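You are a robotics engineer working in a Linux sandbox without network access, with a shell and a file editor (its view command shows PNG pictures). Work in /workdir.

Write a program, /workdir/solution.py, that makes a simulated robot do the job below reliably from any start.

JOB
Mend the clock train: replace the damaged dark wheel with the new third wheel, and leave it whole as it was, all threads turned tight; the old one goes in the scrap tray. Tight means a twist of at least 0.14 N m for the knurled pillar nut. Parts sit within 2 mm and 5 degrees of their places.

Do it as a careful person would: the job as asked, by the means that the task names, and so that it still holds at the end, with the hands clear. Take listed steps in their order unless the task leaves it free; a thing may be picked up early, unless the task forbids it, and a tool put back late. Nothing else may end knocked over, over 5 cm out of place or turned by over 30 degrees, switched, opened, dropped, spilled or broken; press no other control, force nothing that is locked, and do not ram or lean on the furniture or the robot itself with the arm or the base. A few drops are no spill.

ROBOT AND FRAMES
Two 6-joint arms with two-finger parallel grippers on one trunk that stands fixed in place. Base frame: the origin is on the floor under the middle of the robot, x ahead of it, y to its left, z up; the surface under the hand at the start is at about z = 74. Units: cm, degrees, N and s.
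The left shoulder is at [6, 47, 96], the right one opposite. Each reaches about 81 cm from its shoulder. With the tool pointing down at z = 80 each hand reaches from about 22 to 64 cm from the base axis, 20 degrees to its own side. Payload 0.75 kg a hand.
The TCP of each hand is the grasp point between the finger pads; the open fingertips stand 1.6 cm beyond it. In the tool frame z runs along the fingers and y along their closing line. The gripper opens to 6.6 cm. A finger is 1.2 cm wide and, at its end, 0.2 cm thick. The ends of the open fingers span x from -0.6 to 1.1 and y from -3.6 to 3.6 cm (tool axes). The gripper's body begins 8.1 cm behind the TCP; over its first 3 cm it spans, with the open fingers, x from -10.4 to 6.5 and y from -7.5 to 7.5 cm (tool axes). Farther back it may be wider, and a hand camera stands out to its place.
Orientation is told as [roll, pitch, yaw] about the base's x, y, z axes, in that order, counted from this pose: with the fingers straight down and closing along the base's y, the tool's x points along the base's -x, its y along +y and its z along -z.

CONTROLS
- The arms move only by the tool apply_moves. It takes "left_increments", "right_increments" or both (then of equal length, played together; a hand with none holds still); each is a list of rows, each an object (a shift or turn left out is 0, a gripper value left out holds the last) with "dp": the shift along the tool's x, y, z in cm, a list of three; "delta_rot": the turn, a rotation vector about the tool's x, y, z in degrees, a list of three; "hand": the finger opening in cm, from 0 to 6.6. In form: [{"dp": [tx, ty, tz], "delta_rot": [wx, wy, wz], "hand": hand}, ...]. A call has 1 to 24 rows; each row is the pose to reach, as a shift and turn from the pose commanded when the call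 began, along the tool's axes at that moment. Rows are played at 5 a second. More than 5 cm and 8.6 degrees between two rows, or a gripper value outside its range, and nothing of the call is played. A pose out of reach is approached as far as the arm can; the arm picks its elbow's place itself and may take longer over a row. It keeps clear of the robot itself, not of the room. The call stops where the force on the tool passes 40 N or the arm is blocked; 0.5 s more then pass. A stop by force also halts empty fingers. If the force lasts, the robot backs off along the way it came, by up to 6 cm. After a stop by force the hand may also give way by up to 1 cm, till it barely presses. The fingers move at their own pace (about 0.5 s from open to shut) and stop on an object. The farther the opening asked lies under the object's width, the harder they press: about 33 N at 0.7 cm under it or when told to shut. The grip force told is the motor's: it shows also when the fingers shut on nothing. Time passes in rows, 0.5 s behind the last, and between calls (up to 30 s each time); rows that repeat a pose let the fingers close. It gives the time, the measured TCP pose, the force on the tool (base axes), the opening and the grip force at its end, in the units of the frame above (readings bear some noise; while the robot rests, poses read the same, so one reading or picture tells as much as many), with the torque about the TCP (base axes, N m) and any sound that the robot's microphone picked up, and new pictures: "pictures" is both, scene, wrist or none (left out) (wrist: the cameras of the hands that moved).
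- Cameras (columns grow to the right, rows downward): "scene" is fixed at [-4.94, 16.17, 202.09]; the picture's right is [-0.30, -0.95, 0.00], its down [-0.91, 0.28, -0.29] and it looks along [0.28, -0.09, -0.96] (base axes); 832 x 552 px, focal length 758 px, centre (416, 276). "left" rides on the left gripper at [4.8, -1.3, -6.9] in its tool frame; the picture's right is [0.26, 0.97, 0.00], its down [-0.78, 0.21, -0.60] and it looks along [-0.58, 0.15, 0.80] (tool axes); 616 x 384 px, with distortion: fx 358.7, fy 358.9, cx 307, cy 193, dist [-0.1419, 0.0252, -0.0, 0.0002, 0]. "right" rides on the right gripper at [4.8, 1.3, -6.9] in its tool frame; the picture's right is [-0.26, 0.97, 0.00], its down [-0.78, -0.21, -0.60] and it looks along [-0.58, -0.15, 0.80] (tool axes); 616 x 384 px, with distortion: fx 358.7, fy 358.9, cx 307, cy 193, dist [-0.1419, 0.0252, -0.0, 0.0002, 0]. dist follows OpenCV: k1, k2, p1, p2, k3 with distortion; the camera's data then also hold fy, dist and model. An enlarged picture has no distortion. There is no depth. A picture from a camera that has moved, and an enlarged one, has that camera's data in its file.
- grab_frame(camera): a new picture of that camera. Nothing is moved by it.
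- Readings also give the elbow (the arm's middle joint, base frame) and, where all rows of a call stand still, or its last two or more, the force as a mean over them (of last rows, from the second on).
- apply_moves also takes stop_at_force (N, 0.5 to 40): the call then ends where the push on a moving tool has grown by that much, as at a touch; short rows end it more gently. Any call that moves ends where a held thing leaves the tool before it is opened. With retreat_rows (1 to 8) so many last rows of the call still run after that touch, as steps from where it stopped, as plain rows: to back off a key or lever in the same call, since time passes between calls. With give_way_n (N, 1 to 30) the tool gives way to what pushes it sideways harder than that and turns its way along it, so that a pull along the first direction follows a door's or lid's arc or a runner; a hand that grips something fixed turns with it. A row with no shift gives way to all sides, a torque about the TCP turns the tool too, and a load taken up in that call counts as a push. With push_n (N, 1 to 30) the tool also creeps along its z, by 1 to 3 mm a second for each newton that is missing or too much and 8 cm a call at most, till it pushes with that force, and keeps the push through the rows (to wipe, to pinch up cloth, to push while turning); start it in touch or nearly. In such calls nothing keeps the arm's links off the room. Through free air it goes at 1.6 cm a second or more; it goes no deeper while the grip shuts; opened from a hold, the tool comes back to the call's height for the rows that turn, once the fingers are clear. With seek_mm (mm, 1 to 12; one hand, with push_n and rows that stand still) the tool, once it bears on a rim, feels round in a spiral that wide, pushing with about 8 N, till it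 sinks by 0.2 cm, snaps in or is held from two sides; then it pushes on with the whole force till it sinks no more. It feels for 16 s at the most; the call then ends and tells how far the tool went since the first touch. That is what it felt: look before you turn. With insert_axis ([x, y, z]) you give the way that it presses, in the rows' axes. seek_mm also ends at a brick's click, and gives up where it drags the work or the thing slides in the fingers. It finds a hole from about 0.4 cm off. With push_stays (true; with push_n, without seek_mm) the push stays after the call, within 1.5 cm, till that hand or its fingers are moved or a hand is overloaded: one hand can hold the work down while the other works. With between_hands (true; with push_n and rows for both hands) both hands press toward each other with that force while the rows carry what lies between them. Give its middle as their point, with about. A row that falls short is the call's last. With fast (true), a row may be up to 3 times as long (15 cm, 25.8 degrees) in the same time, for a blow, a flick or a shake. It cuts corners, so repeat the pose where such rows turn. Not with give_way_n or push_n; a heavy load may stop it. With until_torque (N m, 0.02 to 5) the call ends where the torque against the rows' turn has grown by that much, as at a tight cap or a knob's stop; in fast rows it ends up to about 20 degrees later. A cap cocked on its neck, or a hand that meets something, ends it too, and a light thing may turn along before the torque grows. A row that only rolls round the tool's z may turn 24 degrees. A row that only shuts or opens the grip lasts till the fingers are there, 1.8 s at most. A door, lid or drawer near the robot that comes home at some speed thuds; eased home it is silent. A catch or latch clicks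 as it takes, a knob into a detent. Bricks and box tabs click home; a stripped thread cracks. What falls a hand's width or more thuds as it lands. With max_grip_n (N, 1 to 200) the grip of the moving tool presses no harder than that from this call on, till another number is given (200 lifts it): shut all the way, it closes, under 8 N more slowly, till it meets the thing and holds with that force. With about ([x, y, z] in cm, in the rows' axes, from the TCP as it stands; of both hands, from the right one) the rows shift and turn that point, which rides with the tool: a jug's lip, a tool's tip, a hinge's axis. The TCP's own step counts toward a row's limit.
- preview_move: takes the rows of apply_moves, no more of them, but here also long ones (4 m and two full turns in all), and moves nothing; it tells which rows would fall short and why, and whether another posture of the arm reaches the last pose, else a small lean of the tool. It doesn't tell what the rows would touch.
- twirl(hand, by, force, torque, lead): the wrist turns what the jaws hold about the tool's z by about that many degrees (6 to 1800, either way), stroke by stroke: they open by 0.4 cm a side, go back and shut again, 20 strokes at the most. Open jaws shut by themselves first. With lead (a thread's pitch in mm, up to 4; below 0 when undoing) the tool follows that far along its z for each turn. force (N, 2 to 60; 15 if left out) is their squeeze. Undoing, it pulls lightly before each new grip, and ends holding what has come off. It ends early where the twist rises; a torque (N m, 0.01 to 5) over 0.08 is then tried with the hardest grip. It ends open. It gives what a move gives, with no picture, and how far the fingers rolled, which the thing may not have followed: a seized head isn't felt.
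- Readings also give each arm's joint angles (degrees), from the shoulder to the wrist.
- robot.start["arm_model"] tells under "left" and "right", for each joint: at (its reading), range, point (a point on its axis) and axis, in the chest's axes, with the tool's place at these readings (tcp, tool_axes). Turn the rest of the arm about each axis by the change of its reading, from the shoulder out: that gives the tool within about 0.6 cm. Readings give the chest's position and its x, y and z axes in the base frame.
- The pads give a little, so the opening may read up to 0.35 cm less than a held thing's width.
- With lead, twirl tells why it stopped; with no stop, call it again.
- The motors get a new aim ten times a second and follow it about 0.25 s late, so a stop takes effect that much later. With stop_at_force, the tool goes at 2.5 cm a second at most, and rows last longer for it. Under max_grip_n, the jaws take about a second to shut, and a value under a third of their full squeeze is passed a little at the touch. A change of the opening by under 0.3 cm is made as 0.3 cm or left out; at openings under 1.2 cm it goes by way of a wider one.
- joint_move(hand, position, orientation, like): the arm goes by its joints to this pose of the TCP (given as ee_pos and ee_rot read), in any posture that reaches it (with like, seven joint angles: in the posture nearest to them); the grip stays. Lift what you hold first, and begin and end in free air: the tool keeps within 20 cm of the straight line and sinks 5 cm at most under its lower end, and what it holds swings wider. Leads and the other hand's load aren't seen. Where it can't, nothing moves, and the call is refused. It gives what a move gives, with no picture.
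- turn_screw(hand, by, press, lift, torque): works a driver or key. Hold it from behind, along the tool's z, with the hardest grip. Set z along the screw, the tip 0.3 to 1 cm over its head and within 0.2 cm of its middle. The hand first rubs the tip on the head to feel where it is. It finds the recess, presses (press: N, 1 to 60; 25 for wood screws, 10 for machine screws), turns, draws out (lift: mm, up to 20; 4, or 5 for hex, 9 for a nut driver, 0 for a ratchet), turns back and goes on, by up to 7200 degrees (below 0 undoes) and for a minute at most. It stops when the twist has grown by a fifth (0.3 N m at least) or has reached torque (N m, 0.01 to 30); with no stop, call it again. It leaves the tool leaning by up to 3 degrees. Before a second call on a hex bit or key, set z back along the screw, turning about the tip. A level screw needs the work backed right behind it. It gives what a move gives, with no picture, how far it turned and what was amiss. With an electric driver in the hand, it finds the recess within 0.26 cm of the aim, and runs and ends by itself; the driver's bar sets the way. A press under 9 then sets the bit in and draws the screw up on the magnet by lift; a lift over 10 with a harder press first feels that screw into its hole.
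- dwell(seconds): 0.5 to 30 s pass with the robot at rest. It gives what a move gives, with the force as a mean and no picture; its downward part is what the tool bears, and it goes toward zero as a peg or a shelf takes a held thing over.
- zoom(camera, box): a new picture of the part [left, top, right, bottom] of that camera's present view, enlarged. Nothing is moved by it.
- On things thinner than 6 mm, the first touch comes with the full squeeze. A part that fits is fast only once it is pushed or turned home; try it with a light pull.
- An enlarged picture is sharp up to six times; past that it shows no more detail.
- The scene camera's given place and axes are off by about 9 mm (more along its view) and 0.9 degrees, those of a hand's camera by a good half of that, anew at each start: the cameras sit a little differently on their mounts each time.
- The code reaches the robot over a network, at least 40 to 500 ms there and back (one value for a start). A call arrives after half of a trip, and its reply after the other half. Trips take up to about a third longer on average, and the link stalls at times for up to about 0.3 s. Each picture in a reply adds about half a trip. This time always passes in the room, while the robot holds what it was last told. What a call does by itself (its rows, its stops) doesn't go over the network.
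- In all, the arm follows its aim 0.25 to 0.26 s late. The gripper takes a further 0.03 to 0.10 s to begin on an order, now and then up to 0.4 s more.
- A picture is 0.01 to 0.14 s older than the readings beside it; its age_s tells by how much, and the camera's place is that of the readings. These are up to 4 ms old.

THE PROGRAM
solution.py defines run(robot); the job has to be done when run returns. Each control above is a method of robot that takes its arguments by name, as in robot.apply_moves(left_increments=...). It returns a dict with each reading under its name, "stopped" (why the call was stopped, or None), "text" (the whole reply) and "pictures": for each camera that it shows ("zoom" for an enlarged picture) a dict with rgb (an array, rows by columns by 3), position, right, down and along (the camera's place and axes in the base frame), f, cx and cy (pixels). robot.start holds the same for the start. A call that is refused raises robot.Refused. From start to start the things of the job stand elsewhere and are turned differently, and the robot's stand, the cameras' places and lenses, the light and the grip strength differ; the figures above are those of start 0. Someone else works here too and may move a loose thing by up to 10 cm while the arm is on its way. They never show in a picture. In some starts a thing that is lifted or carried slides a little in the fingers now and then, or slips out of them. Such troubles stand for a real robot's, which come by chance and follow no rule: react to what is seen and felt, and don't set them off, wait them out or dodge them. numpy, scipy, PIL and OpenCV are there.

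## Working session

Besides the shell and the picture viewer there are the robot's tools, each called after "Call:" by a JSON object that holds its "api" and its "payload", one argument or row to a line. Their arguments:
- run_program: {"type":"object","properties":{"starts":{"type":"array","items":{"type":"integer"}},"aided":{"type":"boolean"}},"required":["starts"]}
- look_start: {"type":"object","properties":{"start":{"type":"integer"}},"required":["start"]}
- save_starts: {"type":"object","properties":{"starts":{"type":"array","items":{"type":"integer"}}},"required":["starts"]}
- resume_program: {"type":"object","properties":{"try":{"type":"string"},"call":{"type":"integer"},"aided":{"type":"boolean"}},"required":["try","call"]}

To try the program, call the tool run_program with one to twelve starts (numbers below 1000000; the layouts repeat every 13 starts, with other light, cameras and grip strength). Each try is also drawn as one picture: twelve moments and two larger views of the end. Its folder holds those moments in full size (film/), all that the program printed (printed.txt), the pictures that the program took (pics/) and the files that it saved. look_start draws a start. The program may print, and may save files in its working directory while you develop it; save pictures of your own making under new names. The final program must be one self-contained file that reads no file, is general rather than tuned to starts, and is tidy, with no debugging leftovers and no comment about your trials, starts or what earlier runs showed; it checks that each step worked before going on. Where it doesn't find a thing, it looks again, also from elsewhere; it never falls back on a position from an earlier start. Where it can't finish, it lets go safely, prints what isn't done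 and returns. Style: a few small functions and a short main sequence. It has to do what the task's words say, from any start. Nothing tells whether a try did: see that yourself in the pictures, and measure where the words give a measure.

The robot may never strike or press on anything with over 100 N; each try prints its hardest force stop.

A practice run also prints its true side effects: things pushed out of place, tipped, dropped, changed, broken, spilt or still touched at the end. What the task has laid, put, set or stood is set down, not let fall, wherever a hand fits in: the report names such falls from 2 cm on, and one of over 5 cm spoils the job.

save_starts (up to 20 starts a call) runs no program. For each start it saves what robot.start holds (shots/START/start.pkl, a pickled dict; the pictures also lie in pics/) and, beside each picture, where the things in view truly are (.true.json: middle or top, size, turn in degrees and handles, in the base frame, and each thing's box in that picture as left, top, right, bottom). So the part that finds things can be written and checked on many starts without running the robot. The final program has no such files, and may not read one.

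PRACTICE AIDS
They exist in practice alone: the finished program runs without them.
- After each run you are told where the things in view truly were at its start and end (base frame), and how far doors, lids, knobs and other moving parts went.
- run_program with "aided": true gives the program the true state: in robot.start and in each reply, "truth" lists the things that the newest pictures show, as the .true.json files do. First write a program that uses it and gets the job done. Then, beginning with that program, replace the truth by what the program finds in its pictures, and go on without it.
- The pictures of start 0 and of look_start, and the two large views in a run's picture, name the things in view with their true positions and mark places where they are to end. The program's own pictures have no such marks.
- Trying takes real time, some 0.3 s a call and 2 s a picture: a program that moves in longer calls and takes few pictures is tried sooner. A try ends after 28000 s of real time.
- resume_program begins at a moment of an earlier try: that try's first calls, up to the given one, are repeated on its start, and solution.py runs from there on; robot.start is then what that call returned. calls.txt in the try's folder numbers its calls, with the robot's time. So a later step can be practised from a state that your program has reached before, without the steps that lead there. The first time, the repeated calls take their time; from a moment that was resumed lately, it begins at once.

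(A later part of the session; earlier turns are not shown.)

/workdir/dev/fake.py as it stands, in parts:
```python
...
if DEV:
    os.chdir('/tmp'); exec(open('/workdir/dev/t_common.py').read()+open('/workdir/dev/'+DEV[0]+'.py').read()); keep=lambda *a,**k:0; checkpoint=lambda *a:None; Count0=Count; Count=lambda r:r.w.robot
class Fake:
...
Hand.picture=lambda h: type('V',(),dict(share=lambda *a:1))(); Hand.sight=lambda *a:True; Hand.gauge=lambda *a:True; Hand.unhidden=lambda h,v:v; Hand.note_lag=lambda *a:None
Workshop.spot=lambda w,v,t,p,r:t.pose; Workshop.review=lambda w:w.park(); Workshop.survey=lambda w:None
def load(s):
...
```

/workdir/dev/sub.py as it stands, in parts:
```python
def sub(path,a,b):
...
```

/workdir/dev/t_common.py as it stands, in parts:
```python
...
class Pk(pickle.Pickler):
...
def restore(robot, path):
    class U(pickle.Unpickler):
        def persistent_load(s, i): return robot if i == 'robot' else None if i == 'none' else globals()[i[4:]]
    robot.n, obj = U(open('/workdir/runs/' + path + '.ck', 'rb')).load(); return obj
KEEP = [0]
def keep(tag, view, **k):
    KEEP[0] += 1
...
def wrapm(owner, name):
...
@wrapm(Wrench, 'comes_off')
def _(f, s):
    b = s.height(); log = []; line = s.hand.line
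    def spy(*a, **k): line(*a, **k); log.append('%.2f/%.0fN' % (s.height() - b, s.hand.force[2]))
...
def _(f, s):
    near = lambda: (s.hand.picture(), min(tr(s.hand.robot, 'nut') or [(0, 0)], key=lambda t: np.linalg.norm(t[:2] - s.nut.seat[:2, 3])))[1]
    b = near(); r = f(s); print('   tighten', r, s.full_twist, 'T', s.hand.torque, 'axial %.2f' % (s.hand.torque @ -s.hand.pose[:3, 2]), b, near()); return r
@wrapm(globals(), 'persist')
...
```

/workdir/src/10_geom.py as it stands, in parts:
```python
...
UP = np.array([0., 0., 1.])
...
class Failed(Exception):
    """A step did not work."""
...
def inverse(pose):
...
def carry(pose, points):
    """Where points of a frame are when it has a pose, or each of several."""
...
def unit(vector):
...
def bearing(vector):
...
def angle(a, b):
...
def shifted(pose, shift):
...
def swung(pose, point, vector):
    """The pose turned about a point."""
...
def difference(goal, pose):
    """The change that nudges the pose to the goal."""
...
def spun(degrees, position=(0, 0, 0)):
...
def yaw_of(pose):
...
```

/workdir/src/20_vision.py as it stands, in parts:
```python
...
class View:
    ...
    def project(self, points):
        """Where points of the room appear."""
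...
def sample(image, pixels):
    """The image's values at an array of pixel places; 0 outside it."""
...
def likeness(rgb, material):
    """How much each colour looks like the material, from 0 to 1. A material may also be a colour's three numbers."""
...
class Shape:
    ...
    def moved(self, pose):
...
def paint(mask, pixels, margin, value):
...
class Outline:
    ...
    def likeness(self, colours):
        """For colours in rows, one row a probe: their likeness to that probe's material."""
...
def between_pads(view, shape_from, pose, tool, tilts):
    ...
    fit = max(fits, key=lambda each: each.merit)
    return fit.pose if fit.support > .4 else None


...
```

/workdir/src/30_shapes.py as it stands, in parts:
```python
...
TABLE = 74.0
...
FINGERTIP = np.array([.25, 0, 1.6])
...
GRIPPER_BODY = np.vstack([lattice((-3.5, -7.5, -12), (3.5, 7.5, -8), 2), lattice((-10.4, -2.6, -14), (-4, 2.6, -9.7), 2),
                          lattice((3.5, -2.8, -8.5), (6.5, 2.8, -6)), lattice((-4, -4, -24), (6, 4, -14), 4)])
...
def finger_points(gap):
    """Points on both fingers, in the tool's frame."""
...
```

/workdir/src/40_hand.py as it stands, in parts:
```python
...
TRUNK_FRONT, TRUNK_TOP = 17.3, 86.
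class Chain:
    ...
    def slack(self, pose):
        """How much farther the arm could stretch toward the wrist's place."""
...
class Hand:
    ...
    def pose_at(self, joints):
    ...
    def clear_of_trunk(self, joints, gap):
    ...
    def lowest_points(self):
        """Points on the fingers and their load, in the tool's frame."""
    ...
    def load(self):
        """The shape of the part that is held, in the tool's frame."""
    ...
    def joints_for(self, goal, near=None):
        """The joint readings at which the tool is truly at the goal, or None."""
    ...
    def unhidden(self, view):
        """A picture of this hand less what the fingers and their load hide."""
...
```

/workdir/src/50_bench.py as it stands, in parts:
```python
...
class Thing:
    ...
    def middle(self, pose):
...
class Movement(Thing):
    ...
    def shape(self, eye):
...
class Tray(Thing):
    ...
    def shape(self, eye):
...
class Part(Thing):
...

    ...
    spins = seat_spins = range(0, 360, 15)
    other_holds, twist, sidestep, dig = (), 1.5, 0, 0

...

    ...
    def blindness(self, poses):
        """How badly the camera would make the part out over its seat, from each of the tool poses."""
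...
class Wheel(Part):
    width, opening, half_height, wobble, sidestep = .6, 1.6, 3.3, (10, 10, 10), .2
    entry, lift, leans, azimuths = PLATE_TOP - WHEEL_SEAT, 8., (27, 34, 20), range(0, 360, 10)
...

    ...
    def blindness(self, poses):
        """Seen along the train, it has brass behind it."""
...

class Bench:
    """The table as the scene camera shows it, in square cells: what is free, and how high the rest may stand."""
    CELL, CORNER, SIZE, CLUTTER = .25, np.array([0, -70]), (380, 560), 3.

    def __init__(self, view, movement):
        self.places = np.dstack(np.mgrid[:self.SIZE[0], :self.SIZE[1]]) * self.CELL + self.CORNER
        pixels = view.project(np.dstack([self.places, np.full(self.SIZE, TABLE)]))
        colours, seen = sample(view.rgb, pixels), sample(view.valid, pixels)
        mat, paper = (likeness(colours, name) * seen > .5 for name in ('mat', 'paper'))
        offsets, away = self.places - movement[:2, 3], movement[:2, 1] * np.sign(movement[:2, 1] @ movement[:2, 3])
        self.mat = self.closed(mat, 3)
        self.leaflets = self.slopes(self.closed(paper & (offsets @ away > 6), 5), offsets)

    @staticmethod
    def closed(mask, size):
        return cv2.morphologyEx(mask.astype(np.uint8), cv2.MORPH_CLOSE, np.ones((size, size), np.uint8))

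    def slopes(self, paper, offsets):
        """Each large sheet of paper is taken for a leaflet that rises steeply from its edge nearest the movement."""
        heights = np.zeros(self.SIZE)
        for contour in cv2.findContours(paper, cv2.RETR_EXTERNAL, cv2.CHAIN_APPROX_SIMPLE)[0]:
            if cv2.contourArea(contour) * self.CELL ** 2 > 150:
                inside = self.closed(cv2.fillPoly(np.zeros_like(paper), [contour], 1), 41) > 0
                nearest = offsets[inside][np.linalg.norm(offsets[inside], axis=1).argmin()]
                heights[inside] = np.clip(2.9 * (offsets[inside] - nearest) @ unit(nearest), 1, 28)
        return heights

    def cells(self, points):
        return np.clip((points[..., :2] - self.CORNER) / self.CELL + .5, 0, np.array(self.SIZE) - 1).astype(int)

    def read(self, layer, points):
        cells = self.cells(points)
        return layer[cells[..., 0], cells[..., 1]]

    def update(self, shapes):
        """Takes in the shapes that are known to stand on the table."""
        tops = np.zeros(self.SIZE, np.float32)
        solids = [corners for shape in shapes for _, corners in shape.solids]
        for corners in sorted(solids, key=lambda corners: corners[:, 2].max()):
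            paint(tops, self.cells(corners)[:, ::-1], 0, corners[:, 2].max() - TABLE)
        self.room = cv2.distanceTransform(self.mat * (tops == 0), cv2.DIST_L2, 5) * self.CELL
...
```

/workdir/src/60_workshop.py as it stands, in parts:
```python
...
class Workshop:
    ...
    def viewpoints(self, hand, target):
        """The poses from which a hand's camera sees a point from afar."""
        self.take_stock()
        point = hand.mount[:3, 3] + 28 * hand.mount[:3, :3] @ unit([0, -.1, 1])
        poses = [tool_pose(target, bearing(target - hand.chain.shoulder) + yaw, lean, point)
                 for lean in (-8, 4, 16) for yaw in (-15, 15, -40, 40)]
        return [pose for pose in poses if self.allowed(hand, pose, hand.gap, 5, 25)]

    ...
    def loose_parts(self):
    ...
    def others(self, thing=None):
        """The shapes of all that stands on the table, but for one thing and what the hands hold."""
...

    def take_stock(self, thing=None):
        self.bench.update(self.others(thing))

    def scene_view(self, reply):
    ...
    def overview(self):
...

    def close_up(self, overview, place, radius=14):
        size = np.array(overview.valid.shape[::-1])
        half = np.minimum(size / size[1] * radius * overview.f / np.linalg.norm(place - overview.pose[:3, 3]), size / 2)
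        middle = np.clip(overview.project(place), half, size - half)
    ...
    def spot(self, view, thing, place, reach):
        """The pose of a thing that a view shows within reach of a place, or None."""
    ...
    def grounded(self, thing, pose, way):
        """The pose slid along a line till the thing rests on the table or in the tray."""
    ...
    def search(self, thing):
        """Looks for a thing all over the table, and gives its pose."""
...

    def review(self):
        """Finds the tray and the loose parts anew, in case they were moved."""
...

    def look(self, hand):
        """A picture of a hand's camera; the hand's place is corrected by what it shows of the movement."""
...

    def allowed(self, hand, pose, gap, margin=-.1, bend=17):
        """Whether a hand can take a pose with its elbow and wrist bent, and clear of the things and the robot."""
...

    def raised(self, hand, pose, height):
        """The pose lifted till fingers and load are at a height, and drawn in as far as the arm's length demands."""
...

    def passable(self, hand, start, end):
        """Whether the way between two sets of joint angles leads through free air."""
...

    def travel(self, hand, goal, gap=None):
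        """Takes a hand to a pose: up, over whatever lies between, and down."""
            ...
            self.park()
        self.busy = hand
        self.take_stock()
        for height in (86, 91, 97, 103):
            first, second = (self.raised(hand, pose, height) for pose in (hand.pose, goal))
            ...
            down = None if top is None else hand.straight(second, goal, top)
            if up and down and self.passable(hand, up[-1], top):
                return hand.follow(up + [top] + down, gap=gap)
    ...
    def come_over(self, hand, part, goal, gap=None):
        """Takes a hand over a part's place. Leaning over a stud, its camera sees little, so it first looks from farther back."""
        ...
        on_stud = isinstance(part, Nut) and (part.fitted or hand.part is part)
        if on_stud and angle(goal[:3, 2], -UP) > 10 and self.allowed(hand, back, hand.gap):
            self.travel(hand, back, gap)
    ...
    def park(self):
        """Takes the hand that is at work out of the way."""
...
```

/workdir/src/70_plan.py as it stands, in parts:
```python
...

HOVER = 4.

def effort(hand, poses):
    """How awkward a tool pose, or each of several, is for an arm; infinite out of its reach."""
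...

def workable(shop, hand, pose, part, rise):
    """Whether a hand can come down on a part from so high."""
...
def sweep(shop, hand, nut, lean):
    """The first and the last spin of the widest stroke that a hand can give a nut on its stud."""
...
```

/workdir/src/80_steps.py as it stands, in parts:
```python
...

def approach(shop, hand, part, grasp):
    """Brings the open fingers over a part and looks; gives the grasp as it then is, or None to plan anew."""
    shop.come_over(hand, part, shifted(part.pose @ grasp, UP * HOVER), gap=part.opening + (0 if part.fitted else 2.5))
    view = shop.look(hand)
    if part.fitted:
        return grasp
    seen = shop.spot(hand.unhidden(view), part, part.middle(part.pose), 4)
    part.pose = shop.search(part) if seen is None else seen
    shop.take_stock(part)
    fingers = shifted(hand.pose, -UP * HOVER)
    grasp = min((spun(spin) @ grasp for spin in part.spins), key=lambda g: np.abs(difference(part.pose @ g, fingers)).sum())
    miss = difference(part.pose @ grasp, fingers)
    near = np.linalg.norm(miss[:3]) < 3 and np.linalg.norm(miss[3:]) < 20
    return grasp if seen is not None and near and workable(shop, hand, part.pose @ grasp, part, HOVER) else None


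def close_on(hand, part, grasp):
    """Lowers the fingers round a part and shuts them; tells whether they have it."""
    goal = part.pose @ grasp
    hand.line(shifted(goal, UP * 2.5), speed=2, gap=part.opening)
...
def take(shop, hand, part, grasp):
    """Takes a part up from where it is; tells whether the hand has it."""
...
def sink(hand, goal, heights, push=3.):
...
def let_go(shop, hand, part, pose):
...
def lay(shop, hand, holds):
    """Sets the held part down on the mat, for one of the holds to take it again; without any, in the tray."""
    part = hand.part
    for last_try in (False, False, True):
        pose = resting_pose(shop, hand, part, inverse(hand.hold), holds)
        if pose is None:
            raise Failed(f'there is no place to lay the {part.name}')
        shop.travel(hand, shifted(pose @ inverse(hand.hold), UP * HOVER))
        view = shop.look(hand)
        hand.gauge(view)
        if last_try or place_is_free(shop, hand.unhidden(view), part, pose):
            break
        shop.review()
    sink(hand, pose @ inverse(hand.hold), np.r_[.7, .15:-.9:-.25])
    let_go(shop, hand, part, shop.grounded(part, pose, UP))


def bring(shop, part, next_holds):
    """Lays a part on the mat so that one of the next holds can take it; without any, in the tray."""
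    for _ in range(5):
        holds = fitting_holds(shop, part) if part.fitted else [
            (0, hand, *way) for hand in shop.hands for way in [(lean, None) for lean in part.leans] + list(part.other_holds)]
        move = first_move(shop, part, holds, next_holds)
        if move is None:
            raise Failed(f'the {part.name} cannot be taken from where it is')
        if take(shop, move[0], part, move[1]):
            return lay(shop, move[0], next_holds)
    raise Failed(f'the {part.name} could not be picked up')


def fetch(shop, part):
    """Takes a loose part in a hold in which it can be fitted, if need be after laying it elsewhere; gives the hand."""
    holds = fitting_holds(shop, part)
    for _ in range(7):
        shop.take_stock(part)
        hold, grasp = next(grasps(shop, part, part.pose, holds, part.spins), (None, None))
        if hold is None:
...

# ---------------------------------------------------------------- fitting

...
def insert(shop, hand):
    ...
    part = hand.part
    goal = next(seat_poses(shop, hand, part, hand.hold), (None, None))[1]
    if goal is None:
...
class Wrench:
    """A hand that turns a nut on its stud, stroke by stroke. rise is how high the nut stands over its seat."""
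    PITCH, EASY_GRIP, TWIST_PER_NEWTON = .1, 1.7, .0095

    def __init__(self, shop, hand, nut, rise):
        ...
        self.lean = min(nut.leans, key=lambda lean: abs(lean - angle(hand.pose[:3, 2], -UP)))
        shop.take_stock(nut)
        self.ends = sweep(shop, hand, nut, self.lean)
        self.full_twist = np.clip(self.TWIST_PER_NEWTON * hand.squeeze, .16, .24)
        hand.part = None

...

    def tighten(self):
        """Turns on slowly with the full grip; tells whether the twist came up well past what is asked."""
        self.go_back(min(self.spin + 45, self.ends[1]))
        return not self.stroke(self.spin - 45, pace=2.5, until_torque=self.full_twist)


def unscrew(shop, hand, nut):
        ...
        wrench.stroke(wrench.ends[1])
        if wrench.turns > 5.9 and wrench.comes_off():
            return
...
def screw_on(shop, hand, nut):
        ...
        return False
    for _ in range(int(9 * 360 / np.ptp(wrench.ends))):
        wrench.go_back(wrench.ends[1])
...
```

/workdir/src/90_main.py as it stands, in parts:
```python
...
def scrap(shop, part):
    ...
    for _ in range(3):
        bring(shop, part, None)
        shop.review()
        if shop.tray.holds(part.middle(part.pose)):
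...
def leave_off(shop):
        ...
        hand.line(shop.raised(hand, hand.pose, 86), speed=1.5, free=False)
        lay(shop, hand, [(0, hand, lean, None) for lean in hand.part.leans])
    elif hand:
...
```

```bash
cd /workdir && for s in 13 19 22 25; do echo "== $s"; grep -B3 "   tighten" runs/024_start$s/log.txt | grep -v "settle\|^--\|stay" | sed 's/before.*F/F/; s/stopped in //; s/(right hand)//;s/(left hand)//' | cut -c1-200; done
```

```text
== 13
   >> row 10 : the torque grew by the amount asked
   stroke t 590.3 turns 6.30 rise 0.00 F [ 1.5  2.1 -0.4] Tz -0.09 2.04 31.5 -0.03>-0.02
   tighten True 0.24 T [ 0.02 -0.1  -0.09] axial -0.09 (38.5, -4.7, 82.7, -24.0, 0) (38.5, -4.7, 82.7, -28.0, 0)
   stroke t 715.5 turns 6.15 rise 0.00 F [ 1.4 -0.2 -4.1] Tz -0.06 2.06 18.2 0.01>0.00
   stroke t 725.5 turns 6.28 rise 0.00 F [ 1.8 -2.   0.1] Tz 0.15 2.06 31.3 0.00>0.00
   tighten False 0.24 T [0.05 0.03 0.15] axial 0.15 (38.5, 12.7, 82.7, -24.0, 0) (38.5, 12.7, 82.7, -30.0, 0)
   >> row 9 : the torque grew by the amount asked
   stroke t 737.8 turns 6.47 rise 0.00 F [ 2.9 -1.3  0.7] Tz 0.02 2.04 30.5 -0.01>-0.00
   tighten True 0.24 T [0.11 0.06 0.02] axial 0.02 (38.5, 12.7, 82.7, -30.0, 0) (38.5, 12.7, 82.7, -30.0, 0)
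== 19
   >> row 12 : the torque grew by the amount asked
   stroke t 614.6 turns 6.26 rise 0.00 F [-1.1 -0.4 -1. ] Tz 0.06 2.06 24.5 -0.02>-0.01
   tighten True 0.2261 T [-0.07  0.03  0.06] axial 0.06 (38.5, -4.7, 82.7, -21.0, 0) (38.5, -4.7, 82.7, -26.0, 0)
   >> row 11 : the torque grew by the amount asked
   stroke t 753.7 turns 6.20 rise 0.00 F [-0.2 -0.2 -0.6] Tz 0.03 2.06 24.2 -0.03>-0.02
   tighten True 0.22325 T [-0.14 -0.11  0.03] axial 0.03 (38.5, 12.7, 82.7, -19.0, 0) (38.5, 12.7, 82.7, -23.0, 0)
== 22
   stroke t 581.9 turns 6.11 rise 0.00 F [ 2.9  1.5 -0.5] Tz -0.04 2.06 19.4 -0.04>-0.02
   stroke t 591.7 turns 6.23 rise 0.00 F [ 0.2  1.  -0.3] Tz 0.1 2.09 20.5 -0.01>-0.01
   tighten False 0.19665 T [0.07 0.02 0.1 ] axial 0.10 (41.6, -19.9, 82.7, -79.0, 0) (41.6, -19.9, 82.7, -89.0, 0)
   stroke t 597.6 turns 6.29 rise 0.00 F [0.8 1.3 0.1] Tz -0.07 2.06 19.9 0.02>0.00
   stroke t 607.2 turns 6.41 rise 0.00 F [ 0.4  0.7 -2.2] Tz 0.12 2.06 20.7 -0.01>-0.01
   tighten False 0.19665 T [-0.01  0.02  0.12] axial 0.12 (41.6, -19.9, 82.7, -91.0, 0) (41.6, -19.9, 82.7, -92.0, 0)
   stroke t 613.4 turns 6.48 rise 0.00 F [1.2 1.6 0.6] Tz 0.07 2.09 20.6 -0.00>-0.00
   stroke t 622.4 turns 6.61 rise 0.00 F [-1.2  0.9 -0.3] Tz 0.08 2.06 20.9 -0.02>-0.01
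   tighten False 0.19665 T [ 0.04 -0.02  0.08] axial 0.08 (41.6, -19.9, 82.7, -92.0, 0) (41.6, -19.9, 82.7, -93.0, 0)
   stroke t 627.1 turns 6.67 rise 0.00 F [1.5 1.7 0.6] Tz 0.07 2.06 19.6 0.02>0.01
   stroke t 636.1 turns 6.80 rise 0.00 F [-1.3  0.9 -0.1] Tz 0.04 2.06 20.9 0.00>0.00
   tighten False 0.19665 T [-0.06  0.07  0.04] axial 0.04 (41.6, -19.9, 82.7, -93.0, 0) (41.6, -19.9, 82.7, -94.0, 0)
== 25
   >> row 10 : the torque grew by the amount asked
   stroke t 687.1 turns 6.18 rise 0.00 F [ 3.7  5.1 -0.4] Tz 0.03 2.04 33.3 -0.03>-0.02
   tighten True 0.24 T [-0.26  0.12  0.03] axial 0.03 (38.5, -4.7, 82.7, -27.0, 0) (38.5, -4.7, 82.7, -29.0, 0)
   >> row 11 : the torque grew by the amount asked
   stroke t 832.5 turns 6.58 rise 0.00 F [ 0.2 -1.9  0.7] Tz 0.05 2.04 32.5 -0.01>-0.00
   tighten True 0.24 T [ 0.11 -0.11  0.05] axial 0.05 (38.5, 12.7, 82.7, -125.0, 0) (38.5, 12.7, 82.7, -128.0, 0)
```

```bash
cd /workdir && python3 - <<'EOF'
import json
for s in (7,13,19,22,25):
    T=json.load(open(f'shots/{s}/pics/000_scene.true.json'))['things']; print(s,[(t['centre'],t['yaw']) for t in T if 'nut' in t['name']])
EOF
ls runs/017*/ | head -20; cut -c1-170 runs/017*/printed.txt | head -70
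```

```text
7 [([53.9, -7.6, 82.7], -135.0), ([41.6, -19.9, 82.7], -135.0)]
13 [([38.5, 12.7, 82.7], -90.0), ([38.5, -4.7, 82.7], -90.0)]
19 [([38.5, 12.7, 82.7], -90.0), ([38.5, -4.7, 82.7], -90.0)]
22 [([53.9, -7.6, 82.7], -135.0), ([41.6, -19.9, 82.7], -135.0)]
25 [([38.5, 12.7, 82.7], -90.0), ([38.5, -4.7, 82.7], -90.0)]
calls.txt
film
film.png
k001_look.pkl
k002_look.pkl
pics
printed.txt
solution.py
  sight k1 r t 33.6 True [ 0.18 -0.12 -0.02  0.17  0.06 -0.19] sup 0.85 n 350 sd [0.03 0.04 0.03]
lean 0 (np.float64(10.261164600046357), np.float64(330.26116460004636)) 164.96448086041286 (-135.0, 82.7)
start (-135.0, 82.7)
   step 2 [np.float64(-0.13), np.float64(-0.14), np.float64(-0.12), np.float64(-0.11), np.float64(-0.1), np.float64(-0.09), np.float64(-0.11), np.float64(-0.05)] sq 30.7 
   step 6 [np.float64(-0.05), np.float64(-0.04), np.float64(-0.1), np.float64(-0.12), np.float64(-0.04), np.float64(-0.05), np.float64(-0.09)] sq 30.6 gap 2.08 F [ 0.7  1
gap 2.0 (-78.0, 82.7)
   step -7 [np.float64(0.07), np.float64(0.09), np.float64(0.08), np.float64(0.06)] sq 4.8 gap 2.16 F [-3.4 -1.4  0. ] T [-0.04 -0.04  0.06] spin 170.3 -189.2 (-106.0, 82
   step -7 [np.float64(0.01), np.float64(0.06), np.float64(0.14), np.float64(0.09)] sq 8.2 gap 2.16 F [-3.5 -3.5  0.1] T [ 0.   -0.02  0.09] spin 142.3 -217.5 (-128.0, 82
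   step -7 [np.float64(0.1), np.float64(0.1), np.float64(0.14)] sq 7.0 gap 2.11 F [ 2.2  0.1 -1.6] T [ 0.03 -0.01  0.14] spin 121.3 -238.5 (-132.0, 82.7)
gap 1.9 (-132.0, 82.7)
   step -7 [np.float64(0.11), np.float64(0.07), np.float64(0.19), np.float64(0.18)] sq 11.4 gap 2.11 F [2.1 3.  0. ] T [0.02 0.09 0.18] spin 172.3 -187.5 (-137.0, 82.7)
   step -7 [np.float64(0.15), np.float64(0.11), np.float64(0.05), np.float64(0.16)] sq 10.7 gap 2.11 F [ 2.4  2.4 -1.7] T [0.02 0.01 0.16] spin 144.3 -215.3 (-138.0, 82.7
   step -7 [np.float64(0.12), np.float64(0.1), np.float64(0.12)] sq 11.4 gap 2.11 F [-1.9 -3.2  1.1] T [-0.04  0.02  0.12] spin 123.3 -236.3 (-138.0, 82.7)
gap 1.7 (-138.0, 82.7)
   step -7 [np.float64(0.1), np.float64(0.15), np.float64(0.08), np.float64(0.23)] sq 17.9 gap 2.08 F [ 1.   2.4 -2.4] T [0.06 0.   0.23] spin 172.3 -187.2 (-140.0, 82.7)
   step -7 [np.float64(0.21), np.float64(0.21), np.float64(0.17), np.float64(0.15)] sq 17.7 gap 2.08 F [-2.4 -1.3 -0.7] T [0.07 0.   0.15] spin 144.3 -215.3 (-143.0, 82.7
   step -7 [np.float64(0.27), np.float64(0.17), np.float64(0.17)] sq 18.6 gap 2.11 F [ 1.7 -0.6  2.3] T [ 0.01 -0.02  0.17] spin 123.3 -236.1 (-144.0, 82.7)
gap 0 (-144.0, 82.7)
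   step -7 [np.float64(0.36), np.float64(0.32), np.float64(0.19), np.float64(0.14)] sq 30.4 gap 2.08 F [ 0.   0.3 -4.1] T [-0.01 -0.03  0.14] spin 172.3 -187.1 (-149.0, 8
   step -7 [np.float64(0.28), np.float64(0.41), np.float64(0.42), np.float64(0.25)] sq 30.2 gap 2.05 F [-8.4 -4.6  8.8] T [0.15 0.   0.25] spin 144.3 -215.0 (-151.0, 82.7
   step -7 [np.float64(0.34), np.float64(0.21), np.float64(0.06)] sq 30.0 gap 1.86 F [-11.3  -5.5   8.1] T [ 0.15 -0.03  0.06] spin 123.3 -236.3 (-151.0, 82.7)
  sight k2 r t 132.6 False [-0.02  0.03  0.01  0.02  0.    0.05] sup 0.82 n 27 sd [0.11 0.11 0.15]
lean 23 (np.float64(112.87778485176992), np.float64(232.87778485176992)) 180.20824254312893 (-135.0, 82.7)
start (-135.0, 82.7)
   step 2 [np.float64(-0.16), np.float64(-0.13), np.float64(-0.13), np.float64(-0.08), np.float64(-0.12), np.float64(-0.1), np.float64(-0.1), np.float64(-0.05)] sq 30.0 g
   step 6 [np.float64(-0.02), np.float64(-0.06), np.float64(-0.07), np.float64(-0.03), np.float64(-0.06), np.float64(-0.05), np.float64(-0.05)] sq 29.0 gap 2.05 F [-5.1 -
gap 2.0 (-81.0, 82.7)
   step -7 [np.float64(0.06), np.float64(0.04), np.float64(0.03), np.float64(0.1)] sq 6.4 gap 2.11 F [ 5.8  4.8 -3.2] T [0.05 0.04 0.1 ] spin 172.9 -187.1 (-110.0, 82.7)
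   step -7 [np.float64(0.06), np.float64(0.05), np.float64(0.11), np.float64(0.12)] sq 7.2 gap 2.13 F [-4.9 -5.4 -0.3] T [ 0.04 -0.01  0.12] spin 144.9 -214.9 (-133.0, 82
   step -7 [np.float64(0.13), np.float64(0.1), np.float64(0.06)] sq 6.1 gap 2.13 F [-5.4 -6.5  1.4] T [0.05 0.02 0.06] spin 123.9 -235.6 (-133.0, 82.7)
gap 1.9 (-133.0, 82.7)
   step -7 [np.float64(0.09), np.float64(0.05), np.float64(0.14), np.float64(0.22)] sq 10.8 gap 2.11 F [5.1 3.4 0. ] T [0.03 0.02 0.22] spin 174.9 -184.6 (-138.0, 82.7)
   step -7 [np.float64(0.12), np.float64(0.12), np.float64(0.08), np.float64(0.04)] sq 11.0 gap 2.08 F [-3.6 -4.1  1. ] T [ 0.14 -0.01  0.04] spin 146.9 -213.1 (-139.0, 8
   step -7 [np.float64(0.13), np.float64(0.12), np.float64(0.12)] sq 12.1 gap 2.13 F [-5.7 -6.1  1.3] T [0.03 0.01 0.12] spin 125.9 -233.8 (-140.0, 82.7)
gap 1.7 (-140.0, 82.7)
   step -7 [np.float64(0.32), np.float64(0.3), np.float64(0.24), np.float64(0.02)] sq 18.0 gap 2.08 F [-6.4 -5.2  9.2] T [-0.08  0.14  0.02] spin 174.9 -184.9 (-147.0, 82
   step -7 [np.float64(0.08), np.float64(0.21), np.float64(0.14), np.float64(0.13)] sq 18.7 gap 2.11 F [-5.1 -5.   1. ] T [ 0.03 -0.01  0.13] spin 146.9 -212.6 (-147.0, 8
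   step -7 [np.float64(0.18), np.float64(0.26), np.float64(0.23)] sq 19.0 gap 2.11 F [-4.4 -6.5  1. ] T [-0.01 -0.01  0.23] spin 125.9 -233.7 (-147.0, 82.7)
gap 0 (-147.0, 82.7)
   step -7 [np.float64(0.16), np.float64(0.41), np.float64(0.45), np.float64(0.46)] sq 30.2 gap 2.05 F [-7.7 -8.4 11.1] T [0.13 0.25 0.46] spin 174.9 -184.3 (-156.0, 82.7
   step -7 [np.float64(0.34), np.float64(0.4), np.float64(0.13), np.float64(0.24)] sq 30.0 gap 2.05 F [-13.4 -11.9   6.4] T [-0.02  0.06  0.24] spin 146.9 -212.4 (-156.0,
   step -7 [np.float64(0.19), np.float64(0.29), np.float64(0.0)] sq 29.6 gap 1.94 F [-14.8 -11.4   6.5] T [-0.02  0.03  0.  ] spin 125.9 -233.5 (-157.0, 82.7)
```

```bash
cd /workdir && for s in 22 13; do echo "== $s"; awk '/== fit/{p=1} p' runs/024_start$s/log.txt | grep "stroke\|>>\|tighten" | sed 's/before.*F \[.*\] Tz/Tz/; s/stopped in //; s/(right hand)//;s/(left hand)//' | cut -c1-90 | tail -22 | head -$([ $s = 22 ] && echo 22 || echo 22); done
```

```text
== 22
   stroke t 522.0 turns 1.48 rise 0.46 Tz 0.03 2.09 20.8 0.01>0.01
   stroke t 531.4 turns 2.37 rise 0.37 Tz 0.05 2.06 19.8 0.00>0.00
   stroke t 541.8 turns 3.26 rise 0.28 Tz 0.02 2.09 20.1 -0.00>0.00
   stroke t 553.0 turns 4.15 rise 0.19 Tz 0.05 2.09 20.0 -0.01>-0.00
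   stroke t 563.3 turns 5.03 rise 0.10 Tz 0.09 2.06 16.6 0.02>0.01
   stroke t 574.3 turns 5.92 rise 0.02 Tz 0.05 2.09 19.9 0.00>0.00
   >> row 5 : the torque grew by the amount asked
   stroke t 581.9 turns 6.11 rise 0.00 Tz -0.04 2.06 19.4 -0.04>-0.02
   stroke t 591.7 turns 6.23 rise 0.00 Tz 0.1 2.09 20.5 -0.01>-0.01
   tighten False 0.19665 T [0.07 0.02 0.1 ] axial 0.10 (41.6, -19.9, 82.7, -79.0, 0) (41.6
   >> row 3 : the torque grew by the amount asked
   stroke t 597.6 turns 6.29 rise 0.00 Tz -0.07 2.06 19.9 0.02>0.00
   stroke t 607.2 turns 6.41 rise 0.00 Tz 0.12 2.06 20.7 -0.01>-0.01
   tighten False 0.19665 T [-0.01  0.02  0.12] axial 0.12 (41.6, -19.9, 82.7, -91.0, 0) (4
   >> row 4 : the torque grew by the amount asked
   stroke t 613.4 turns 6.48 rise 0.00 Tz 0.07 2.09 20.6 -0.00>-0.00
   stroke t 622.4 turns 6.61 rise 0.00 Tz 0.08 2.06 20.9 -0.02>-0.01
   tighten False 0.19665 T [ 0.04 -0.02  0.08] axial 0.08 (41.6, -19.9, 82.7, -92.0, 0) (4
   >> row 4 : the torque grew by the amount asked
   stroke t 627.1 turns 6.67 rise 0.00 Tz 0.07 2.06 19.6 0.02>0.01
   stroke t 636.1 turns 6.80 rise 0.00 Tz 0.04 2.06 20.9 0.00>0.00
   tighten False 0.19665 T [-0.06  0.07  0.04] axial 0.04 (41.6, -19.9, 82.7, -93.0, 0) (4
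== 13
   stroke t 582.1 turns 6.25 rise 0.00 Tz 0.03 2.06 17.5 -0.03>-0.02
   >> row 10 : the torque grew by the amount asked
   stroke t 590.3 turns 6.30 rise 0.00 Tz -0.09 2.04 31.5 -0.03>-0.02
   tighten True 0.24 T [ 0.02 -0.1  -0.09] axial -0.09 (38.5, -4.7, 82.7, -24.0, 0) (38.5,
   >> the left tool went since the first touch: [0.05, -0.06, -0.12]
   stroke t 638.4 turns 0.08 rise 0.60 Tz -0.17 2.04 31.1 -0.04>-0.01
   stroke t 641.2 turns 0.61 rise 0.55 Tz 0.05 2.04 31.0 -0.01>-0.01
   stroke t 654.0 turns 1.50 rise 0.46 Tz 0.08 2.1 18.4 0.03>0.01
   stroke t 666.1 turns 2.39 rise 0.37 Tz 0.12 2.06 18.8 -0.01>-0.00
   stroke t 676.9 turns 3.27 rise 0.28 Tz 0.1 2.1 18.2 -0.00>-0.00
   stroke t 686.6 turns 4.16 rise 0.19 Tz 0.03 2.06 17.4 0.01>0.00
   stroke t 696.8 turns 5.05 rise 0.10 Tz 0.09 2.06 17.4 0.01>0.01
   stroke t 707.9 turns 5.94 rise 0.01 Tz 0.08 2.12 19.1 -0.01>-0.01
   >> row 5 : the torque grew by the amount asked
   stroke t 715.5 turns 6.15 rise 0.00 Tz -0.06 2.06 18.2 0.01>0.00
   stroke t 725.5 turns 6.28 rise 0.00 Tz 0.15 2.06 31.3 0.00>0.00
   tighten False 0.24 T [0.05 0.03 0.15] axial 0.15 (38.5, 12.7, 82.7, -24.0, 0) (38.5, 12
   >> row 4 : the torque grew by the amount asked
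   stroke t 731.2 turns 6.43 rise 0.00 Tz -0.03 2.06 16.8 -0.02>-0.01
   >> row 9 : the torque grew by the amount asked
   stroke t 737.8 turns 6.47 rise 0.00 Tz 0.02 2.04 30.5 -0.01>-0.00
   tighten True 0.24 T [0.11 0.06 0.02] axial 0.02 (38.5, 12.7, 82.7, -30.0, 0) (38.5, 12.
```

```bash
cd /workdir && cp -r src /tmp/src_024 && cat > /tmp/e.py <<'EOF'
exec(open('dev/sub.py').read())
s=open('src/50_bench.py').read(); a=s.index('class Bench:')
open('src/50_bench.py','w').write(s[:a]+'''class Bench:
    """The table as the scene camera shows it, in square cells: the mat, and how high the leaflets may stand."""
    CELL, CORNER, SIZE = .25, np.array([0, -70]), (380, 560)

    def __init__(self, view, movement):
        self.places = np.dstack(np.mgrid[:self.SIZE[0], :self.SIZE[1]]) * self.CELL + self.CORNER
        pixels = view.project(np.dstack([self.places, np.full(self.SIZE, TABLE)]))
        colours, seen = sample(view.rgb, pixels), sample(view.valid, pixels)
        mat, paper = (likeness(colours, name) * seen > .5 for name in ('mat', 'paper'))
        offsets, away = self.places - movement[:2, 3], movement[:2, 1] * np.sign(movement[:2, 1] @ movement[:2, 3])
        self.mat = self.closed(mat, 3)
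        self.leaflets = self.slopes(self.closed(paper & (offsets @ away > 6), 5), offsets)

    @staticmethod
    def closed(mask, size):
        return cv2.morphologyEx(mask.astype(np.uint8), cv2.MORPH_CLOSE, np.ones((size, size), np.uint8))

    def slopes(self, paper, offsets):
        """Each large sheet of paper is taken for a leaflet that rises steeply from its edge nearest the movement."""
        heights = np.zeros(self.SIZE)
        for contour in cv2.findContours(paper, cv2.RETR_EXTERNAL, cv2.CHAIN_APPROX_SIMPLE)[0]:
            if cv2.contourArea(contour) * self.CELL ** 2 > 150:
                inside = self.closed(cv2.fillPoly(np.zeros_like(paper), [contour], 1), 41) > 0
                nearest = offsets[inside][np.linalg.norm(offsets[inside], axis=1).argmin()]
                heights[inside] = np.clip(2.9 * (offsets[inside] - nearest) @ unit(nearest), 1, 28)
        return heights

    def cells(self, points):
        return np.clip((points[..., :2] - self.CORNER) / self.CELL + .5, 0, np.array(self.SIZE) - 1).astype(int)

    def read(self, layer, points):
        cells = self.cells(points)
        return layer[cells[..., 0], cells[..., 1]]

    def widened(self, layer, by):
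        return cv2.dilate(layer, np.ones((2 * round(by / self.CELL) + 1,) * 2, np.uint8))


class Relief:
    """The bench with the known shapes on it, as the gripper has to keep clear of it, with so much to spare.

    room is how far the free mat reaches round each cell. The fingers keep over the known heights, and the
    gripper's body over the rough ones, which allow for clutter wherever there is no mat.
    """
    CLUTTER = 3.

    def __init__(self, bench, shapes, spare):
        self.bench, self.spare, tops = bench, spare, np.zeros(bench.SIZE, np.float32)
        solids = [corners for shape in shapes for _, corners in shape.solids]
        for corners in sorted(solids, key=lambda corners: corners[:, 2].max()):
            paint(tops, bench.cells(corners)[:, ::-1], 0, corners[:, 2].max() - TABLE)
        self.room = cv2.distanceTransform(bench.mat * (tops == 0), cv2.DIST_L2, 5) * bench.CELL
        tops = np.maximum(tops, bench.leaflets)
        tops[bench.places[..., 0] < TRUNK_FRONT - 1] = TRUNK_TOP - TABLE
        self.known = bench.widened(tops, .25 + spare)
        self.rough = bench.widened(np.maximum(tops, self.CLUTTER * (self.room == 0)), 1 + spare)

    def height_over(self, layer, points):
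        return np.min(points[..., 2] - self.bench.read(layer, points), -1) - TABLE

    def clears(self, poses, gap, margin=-.1):
        """Whether the gripper keeps over what is under it, at a pose or at each of several."""
        fingers = self.height_over(self.known, carry(poses, finger_points(round(gap, 1))))
        return np.minimum(fingers, self.height_over(self.rough, carry(poses, GRIPPER_BODY)) - .9 - self.spare) > margin

    def allows(self, hand, pose, gap, margin=-.1, bend=17):
        """Whether a hand can take a pose with its elbow and wrist bent, and clear of the things and the robot."""
        joints = hand.joints_for(pose) if self.clears(pose, gap, margin) else None
        return joints is not None and joints[2] > bend + 4 * self.spare and joints[4] > 12 and hand.clear_of_trunk(joints, gap)

    def workable(self, hand, pose, part, rise):
        """Whether a hand can come down on a part from so high."""
        return self.allows(hand, pose, part.opening) and self.allows(hand, shifted(pose, UP * rise), part.opening, bend=14)

    def passable(self, hand, start, end):
        """Whether the way between two sets of joint angles leads through free air."""
        points = np.vstack([hand.lowest_points(), GRIPPER_BODY])
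        return all(self.height_over(self.rough, carry(hand.pose_at(joints), points)) > 1.2
                   and hand.clear_of_trunk(joints, hand.gap) for joints in np.linspace(start, end, 25)[1:-1])
''')
sub('src/50_bench.py',"other_holds, twist, sidestep, dig = (), 1.5, 0, 0","other_holds, twist, sidestep, dig, step_back = (), 1.5, 0, 0, 5")
sub('src/50_bench.py',"width, opening, half_height, wobble, sidestep = .6, 1.6, 3.3, (10, 10, 10), .2","width, opening, half_height, wobble, sidestep, step_back, least_edges = .6, 1.6, 3.3, (10, 10, 10), .2, 0, 62")
sub('src/20_vision.py',"return fit.pose if fit.support > .4 else None","return fit.pose if fit.support > .4 and fit.merit > 15 else None")

W='src/60_workshop.py'
sub(W,"        self.take_stock()\n        point =","        point =")
sub(W,"        return [pose for pose in poses if self.allowed(hand, pose, hand.gap, 5, 25)]","        relief = self.relief()\n        return [pose for pose in poses if relief.allows(hand, pose, hand.gap, 5, 25)]")
sub(W,'''    def take_stock(self, thing=None):
        self.bench.update(self.others(thing))
''','''    def relief(self, thing=None, spare=0):
        return Relief(self.bench, self.others(thing), spare)
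''')
sub(W,'''radius=14):
''','''radius=14):
        self.park()
''')
s=open(W).read(); a=s.index('    def review('); b=s.index('    def look(')
open(W,'w').write(s[:a]+'''    def review(self, things):
        """Finds things anew, in case they were moved. One that does not show keeps its last place."""
        view = self.overview()
        for thing in things:
            place = thing.middle(thing.pose)
            seen = self.spot(self.close_up(view, place), thing, place, 4)
            with contextlib.suppress(Failed):
                thing.pose = self.search(thing) if seen is None else seen

'''+s[b:])
s=open(W).read(); a=s.index('    def allowed('); b=s.index('    def raised('); s=s[:a]+s[b:]; a=s.index('    def passable('); b=s.index('    def travel('); open(W,'w').write(s[:a]+s[b:])
sub(W,'''        self.busy = hand
        self.take_stock()
''','''        self.busy, relief = hand, self.relief()
''')
sub(W,"self.passable(","relief.passable(")
sub(W,"self.allowed(hand, back","self.relief().allows(hand, back")

P='src/70_plan.py'
s=open(P).read(); a=s.index('def workable(')
open(P,'w').write(s[:a].replace("HOVER = 4.","HOVER, SPARES = 4., (1.25, .5, 0)")+'''def sweep(relief, hand, nut, lean):
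    """The first and the last spin of the widest stroke that a hand can give a nut on its stud."""
    outward = bearing(carry(inverse(nut.seat), hand.chain.shoulder)) + 180
    runs = [[outward]]
    for spin in outward + np.arange(-160, 161, 10):
        if relief.workable(hand, nut.seat @ nut.grasp(spin, lean), nut, 2.2):
            runs[-1].append(spin)
        else:
            runs.append([spin + 10])
    widest = max(runs, key=len)
    return widest[min(1, len(widest) - 1)], widest[-1]


def seat_poses(relief, hand, part, hold):
    """The tool poses that put a held part on its seat, each with its effort, the easiest first."""
    poses = np.array([part.seat @ spun(spin) @ inverse(hold) for spin in part.seat_spins])
    efforts = effort(hand, poses) + part.blindness(poses)
    for index in np.argsort(efforts):
        if efforts[index] < np.inf and relief.workable(hand, poses[index], part, part.lift):
            yield efforts[index], poses[index]


def fitting_holds(shop, part):
    """The holds in which a part can be taken from its seat or put on it."""
    holds, relief = [], shop.relief(part)
    for hand in shop.hands:
        for rank, lean in enumerate(part.leans):
            if isinstance(part, Nut):
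                first, last = sweep(relief, hand, part, lean)
                midway = effort(hand, part.seat @ part.grasp((first + last) / 2, lean))
                efforts = [600 / (last - first) + lean / 25 + midway] if last - first > 55 else []
            else:
                efforts = [next(seat_poses(relief, hand, part, inverse(part.grasp(spin, lean))), [np.inf])[0] + rank / 2
                           for spin in part.spins[:2]]
            holds += [(min(efforts), hand, lean, None)] if min(efforts, default=np.inf) < np.inf else []
    if not holds:
        raise Failed(f'the seat of the {part.name} is out of reach')
    return sorted(holds, key=lambda hold: hold[0])


def all_holds(shop, part):
    ways = [(lean, None) for lean in part.leans] + list(part.other_holds)
    return [(0, hand, *way) for hand in shop.hands for way in ways]


def grasps(relief, part, pose, holds, spins):
    """Each hold and grasp with which a part can be taken from a pose, the easiest first."""
    options = [(hold, part.grasp(spin, *hold[2:])) for hold in holds for spin in spins]
    efforts = [hold[0] + effort(hold[1], pose @ grasp) for hold, grasp in options]
    for index in np.argsort(efforts):
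        hold, grasp = options[index]
        if efforts[index] < np.inf and relief.workable(hold[1], pose @ grasp, part, part.lift if pose is part.seat else HOVER):
            yield hold, grasp


def lying_poses(shop, relief, part, in_tray):
    """All poses in which a part could be laid in the tray, or on free mat; and the drawbacks of each."""
    bench, poses, drawbacks = shop.bench, [], []
    free = np.insert(bench.places[::6, ::6][relief.room[::6, ::6] > 1], 2, TABLE, axis=1)
    places = carry(shop.tray.pose, [UP * shop.tray.floor]) if in_tray else free
    for azimuth in bearing(shop.movement.pose[:3, 0]) + np.arange(0, 360, 15):
        room = bench.read(relief.room, places[:, None] + carry(spun(azimuth), part.footprint)).min(1) + in_tray
        poses += [spun(azimuth, place) @ part.rests[0] for place in places[room > .6]]
        drawbacks += list((1 / room.clip(.6, 4) + np.linalg.norm(places - part.seat[:3, 3], axis=1) / 20)[room > .6])
    return np.reshape(poses, (-1, 4, 4)), np.array(drawbacks)


def resting_pose(shop, hand, part, grasp, holds, spare):
    """Where a hand best lays a part: on the mat, for one of the holds to take it again; without any, in the tray."""
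    relief = shop.relief(part, spare)
    lying, drawbacks = lying_poses(shop, relief, part, not holds)
    takers = [(extra, other, lying @ part.grasp(half, *way)) for extra, other, *way in holds for half in (0, 180)]
    later = np.array([extra + effort(other, poses) for extra, other, poses in takers] or [0 * drawbacks])
    poses = np.concatenate([lying @ spun(half - yaw_of(grasp)) for half in (0, 180)])
    poses[:, 2, 3] += np.clip(TABLE - carry(poses @ grasp, finger_points(part.opening)[:60])[..., 2].min(1), 0, 1)
    efforts = effort(hand, poses @ grasp) + np.tile(drawbacks + later.min(0), 2)
    order = np.argsort(efforts)[:np.isfinite(efforts).sum()]
    for batch in np.array_split(order, len(order) // 200 + 1):
        batch = batch[relief.clears(poses[batch] @ grasp, part.opening)]
        places = batch % max(len(lying), 1)
        clear = [relief.clears(taken[places], part.opening) & (cost[places] < later.min(0)[places] + 1.5)
                 for (_, _, taken), cost in zip(takers, later)]
        for index in batch[np.any(clear, 0)][:20] if holds else batch:
            if relief.workable(hand, poses[index] @ grasp, part, HOVER) and (
                    not holds or any(grasps(relief, part, lying[index % len(lying)], holds, (0, 180)))):
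                return poses[index]
    return None


def first_move(shop, part, holds, next_holds):
    """A hand and grasp, of the holds, with which a part can be taken and then laid for the next holds."""
    for spare in SPARES:
        useless = []
        for hold, grasp in grasps(shop.relief(part, 0 if part.fitted else min(spare, .5)), part, part.pose, holds, part.spins):
            if hold not in useless and resting_pose(shop, hold[1], part, grasp, next_holds, spare) is not None:
                return hold[1], grasp
            useless.append(hold)
    raise Failed(f'the {part.name} cannot be taken from where it is')


def last_move(shop, hand, holds):
    """The pose in which a hand is to lay its part, and the grasp; at a pinch it is laid askew, or for any hold."""
    part, grasp = hand.part, inverse(hand.hold)
    options = [(grasp, holds, spare) for spare in SPARES]
    options += [(grasp @ swung(np.eye(4), FINGERTIP, (0, tilt, 0)), holds, 0) for tilt in (5, -5, 10, -10)]
    for grasp, takers, spare in options + [(grasp, all_holds(shop, part), 0)]:
        pose = resting_pose(shop, hand, part, grasp, takers, spare)
        if pose is not None:
            return pose, grasp
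    raise Failed(f'there is no place to lay the {part.name}')
''')

S='src/80_steps.py'
s=open(S).read(); a=s.index('def approach('); b=s.index('def close_on(')
open(S,'w').write(s[:a]+'''def approach(shop, hand, part, grasp):
    """Brings the open fingers over a part and looks; gives the grasp as it then is, or None to plan anew."""
    planned = part.pose @ grasp
    hover = shifted(planned, UP * HOVER)
    if part.fitted:
        shop.come_over(hand, part, hover, part.opening)
        shop.look(hand)
        return grasp
    back, gap = shifted(hover, hover[:3, 2] * [-1, -1, 0] * part.step_back), part.opening + 2.5
    shop.travel(hand, back if shop.relief(part).allows(hand, back, gap) else hover, gap)
    seen = shop.spot(hand.unhidden(shop.look(hand)), part, part.middle(part.pose), 4)
    part.pose = shop.search(part) if seen is None else seen
    grasp = min((spun(spin) @ grasp for spin in part.spins), key=lambda g: np.abs(difference(part.pose @ g, planned)).sum())
    miss = difference(part.pose @ grasp, planned)
    near = seen is not None and np.linalg.norm(miss[:3]) < 3 and np.linalg.norm(miss[3:]) < 20
    return grasp if near and shop.relief(part, -.25).workable(hand, part.pose @ grasp, part, HOVER) else None


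'''+s[b:])
s=open(S).read(); a=s.index('    part = hand.part\n    for last_try'); b=s.index('# ---------------------------------------------------------------- fitting')
open(S,'w').write(s[:a]+'''    part = hand.part
    for last_try in (False, False, True):
        pose, grasp = last_move(shop, hand, holds)
        shop.travel(hand, shifted(pose @ grasp, UP * HOVER))
        if place_is_free(shop, hand.unhidden(shop.look(hand)), part, pose) or last_try:
            break
        shop.review([shop.tray] + shop.loose_parts())
    sink(hand, pose @ grasp, np.r_[.7, .15:-.9:-.25])
    let_go(shop, hand, part, shop.grounded(part, pose, UP))


def bring(shop, part, next_holds):
    """Lays a part on the mat so that one of the next holds can take it; without any, in the tray."""
    for _ in range(5):
        hand, grasp = first_move(shop, part, (fitting_holds if part.fitted else all_holds)(shop, part), next_holds)
        if take(shop, hand, part, grasp):
            return lay(shop, hand, next_holds)
    raise Failed(f'the {part.name} could not be picked up')


def fetch(shop, part):
    """Takes a loose part in a hold in which it can be fitted, if need be after laying it elsewhere; gives the hand."""
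    holds = fitting_holds(shop, part)
    for _ in range(7):
        options = (option for spare in SPARES[1:] for option in grasps(shop.relief(part, spare), part, part.pose, holds, part.spins))
        hold, grasp = next(options, (None, None))
        if hold is None:
            bring(shop, part, holds)
        elif take(shop, hold[1], part, grasp):
            return hold[1]
    raise Failed(f'the {part.name} could not be picked up')


'''+s[b:])
sub(S,"next(seat_poses(shop, hand, part, hand.hold), (None, None))[1]","next(seat_poses(shop.relief(part, -.25), hand, part, hand.hold), (None, None))[1]")
sub(S,'''        shop.take_stock(nut)
        self.ends = sweep(shop, hand, nut, self.lean)
        self.full_twist = np.clip(self.TWIST_PER_NEWTON * hand.squeeze, .16, .24)
''','''        self.ends = sweep(shop.relief(nut), hand, nut, self.lean)
''')
sub(S,"PITCH, EASY_GRIP, TWIST_PER_NEWTON = .1, 1.7, .0095","PITCH, THREAD_TURNS, EASY_GRIP = .1, 6, 1.7")
sub(S,'''    def tighten(self):
        """Turns on slowly with the full grip; tells whether the twist came up well past what is asked."""
        self.go_back(min(self.spin + 45, self.ends[1]))
        return not self.stroke(self.spin - 45, pace=2.5, until_torque=self.full_twist)
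''','''    def run_down(self):
        """Turns the nut down with an easy grip till it meets the bridge."""
        for _ in range(int(9 * 360 / np.ptp(self.ends))):
            self.go_back(self.ends[1])
            free = self.stroke(self.ends[0], self.EASY_GRIP, until_torque=.1)
            if self.turns > self.THREAD_TURNS + (1.5 if free else -.5):
                return

    def tighten(self, twist):
        """Turns on slowly with the full grip; tells whether the twist came up so far before the pads slipped."""
        self.go_back(min(self.spin + 40, self.ends[1]))
        return not self.stroke(self.spin - 40, pace=2.5, until_torque=twist)
''')
sub(S,"if wrench.turns > 5.9 and","if wrench.turns > wrench.THREAD_TURNS - .1 and")
s=open(S).read(); a=s.index('    for _ in range(int(9 * 360 / np.ptp(wrench.ends)))')
open(S,'w').write(s[:a]+'''    for twist in [np.clip(.009 * hand.squeeze, .17, .24)] + [.15] * 4:
        wrench.run_down()
        if wrench.tighten(twist):
            return True
    print(f'The {nut.name} is turned as far as the pads hold, but its twist is not confirmed.')
    return True
''')
M='src/90_main.py'
sub(M,'''        bring(shop, part, None)
        shop.review()''','''        bring(shop, part, [])
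        shop.review([shop.tray, part])''')
sub(M,"lay(shop, hand, [(0, hand, lean, None) for lean in hand.part.leans])","lay(shop, hand, all_holds(shop, hand.part))")
sub('dev/fake.py',"Workshop.review=lambda w:w.park()","Workshop.review=lambda w,t:w.park()")
sub('dev/t_common.py','''def _(f, s):
    near =''','''def _(f, s, twist):
    near =''')
sub('dev/t_common.py',"r = f(s); print('   tighten', r, s.full_twist,","r = f(s, twist); print('   tighten', r, '%.2f' % twist,")
sub('dev/t_common.py',"robot.n, obj = U(open('/workdir/runs/' + path + '.ck', 'rb')).load(); return obj","robot.n, obj = U(open('/workdir/runs/' + path + '.ck', 'rb')).load()\n    for o in [obj] + obj.hands: o.__dict__.setdefault('gains', np.ones(3))\n    return obj")
open('dev/t_common.py','a').write('''@wrapm(globals(), 'resting_pose')
def _(f, w, h, part, grasp, holds, spare):
    t = time.process_time(); p = f(w, h, part, grasp, holds, spare)
    print('  rest', h.side[0], 'spare', spare, None if p is None else part.middle(p), '' if p is None else 'tool tilt %.0f slack %.1f' % (angle((p @ grasp)[:3, 2], -UP), h.chain.slack(p @ grasp)), 'cpu %.1f' % (time.process_time() - t)); return p
''')
EOF
python3 /tmp/e.py && grep -n "take_stock\|allowed(\|workable(shop" src/*.py; time python3 dev/fake.py
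```

```text
0 sim 591 calls 249 cpu 13 l82 r86 l28 l21 -35 l53 l28 l31 r109 l109
1 sim 579 calls 240 cpu 11 l81 r86 l27 r31 -32 r29 r31 l36 r109 l109
2 sim 701 calls 334 cpu 10 r145 r80 r21 r21 -30 r69 r28 r31 r103 r168
3 sim 635 calls 296 cpu 9 r130 r80 r23 r21 -30 r29 r28 r31 r103 r156
4 sim 559 calls 236 cpu 11 l79 r85 l27 l21 -36 l27 l28 l31 r108 l108
5 sim 558 calls 237 cpu 12 l82 r86 r22 r24 -33 l27 l28 r37 r103 l110
6 sim 579 calls 240 cpu 13 l81 r86 l27 r31 -32 r29 r31 l36 r108 l109
7 sim 642 calls 283 cpu 10 r120 r80 r23 r24 -35 r35 r37 r31 r103 r152
8 sim 648 calls 290 cpu 10 r121 r80 r22 r24 -30 r57 r30 r31 r102 r146
9 sim 629 calls 275 cpu 11 r121 r80 r23 r24 -34 r37 r30 r31 r103 r142
10 sim 663 calls 309 cpu 11 r130 r80 r22 r21 -30 r59 r28 r31 r103 r156
11 sim 572 calls 239 cpu 13 l81 r86 l28 l24 -35 l32 l29 l30 r109 l109
12 sim 580 calls 248 cpu 13 l81 r85 l28 l21 -34 l47 l29 l30 r109 l108
real	2m27.347s
user	2m27.129s
sys	0m0.308s
```

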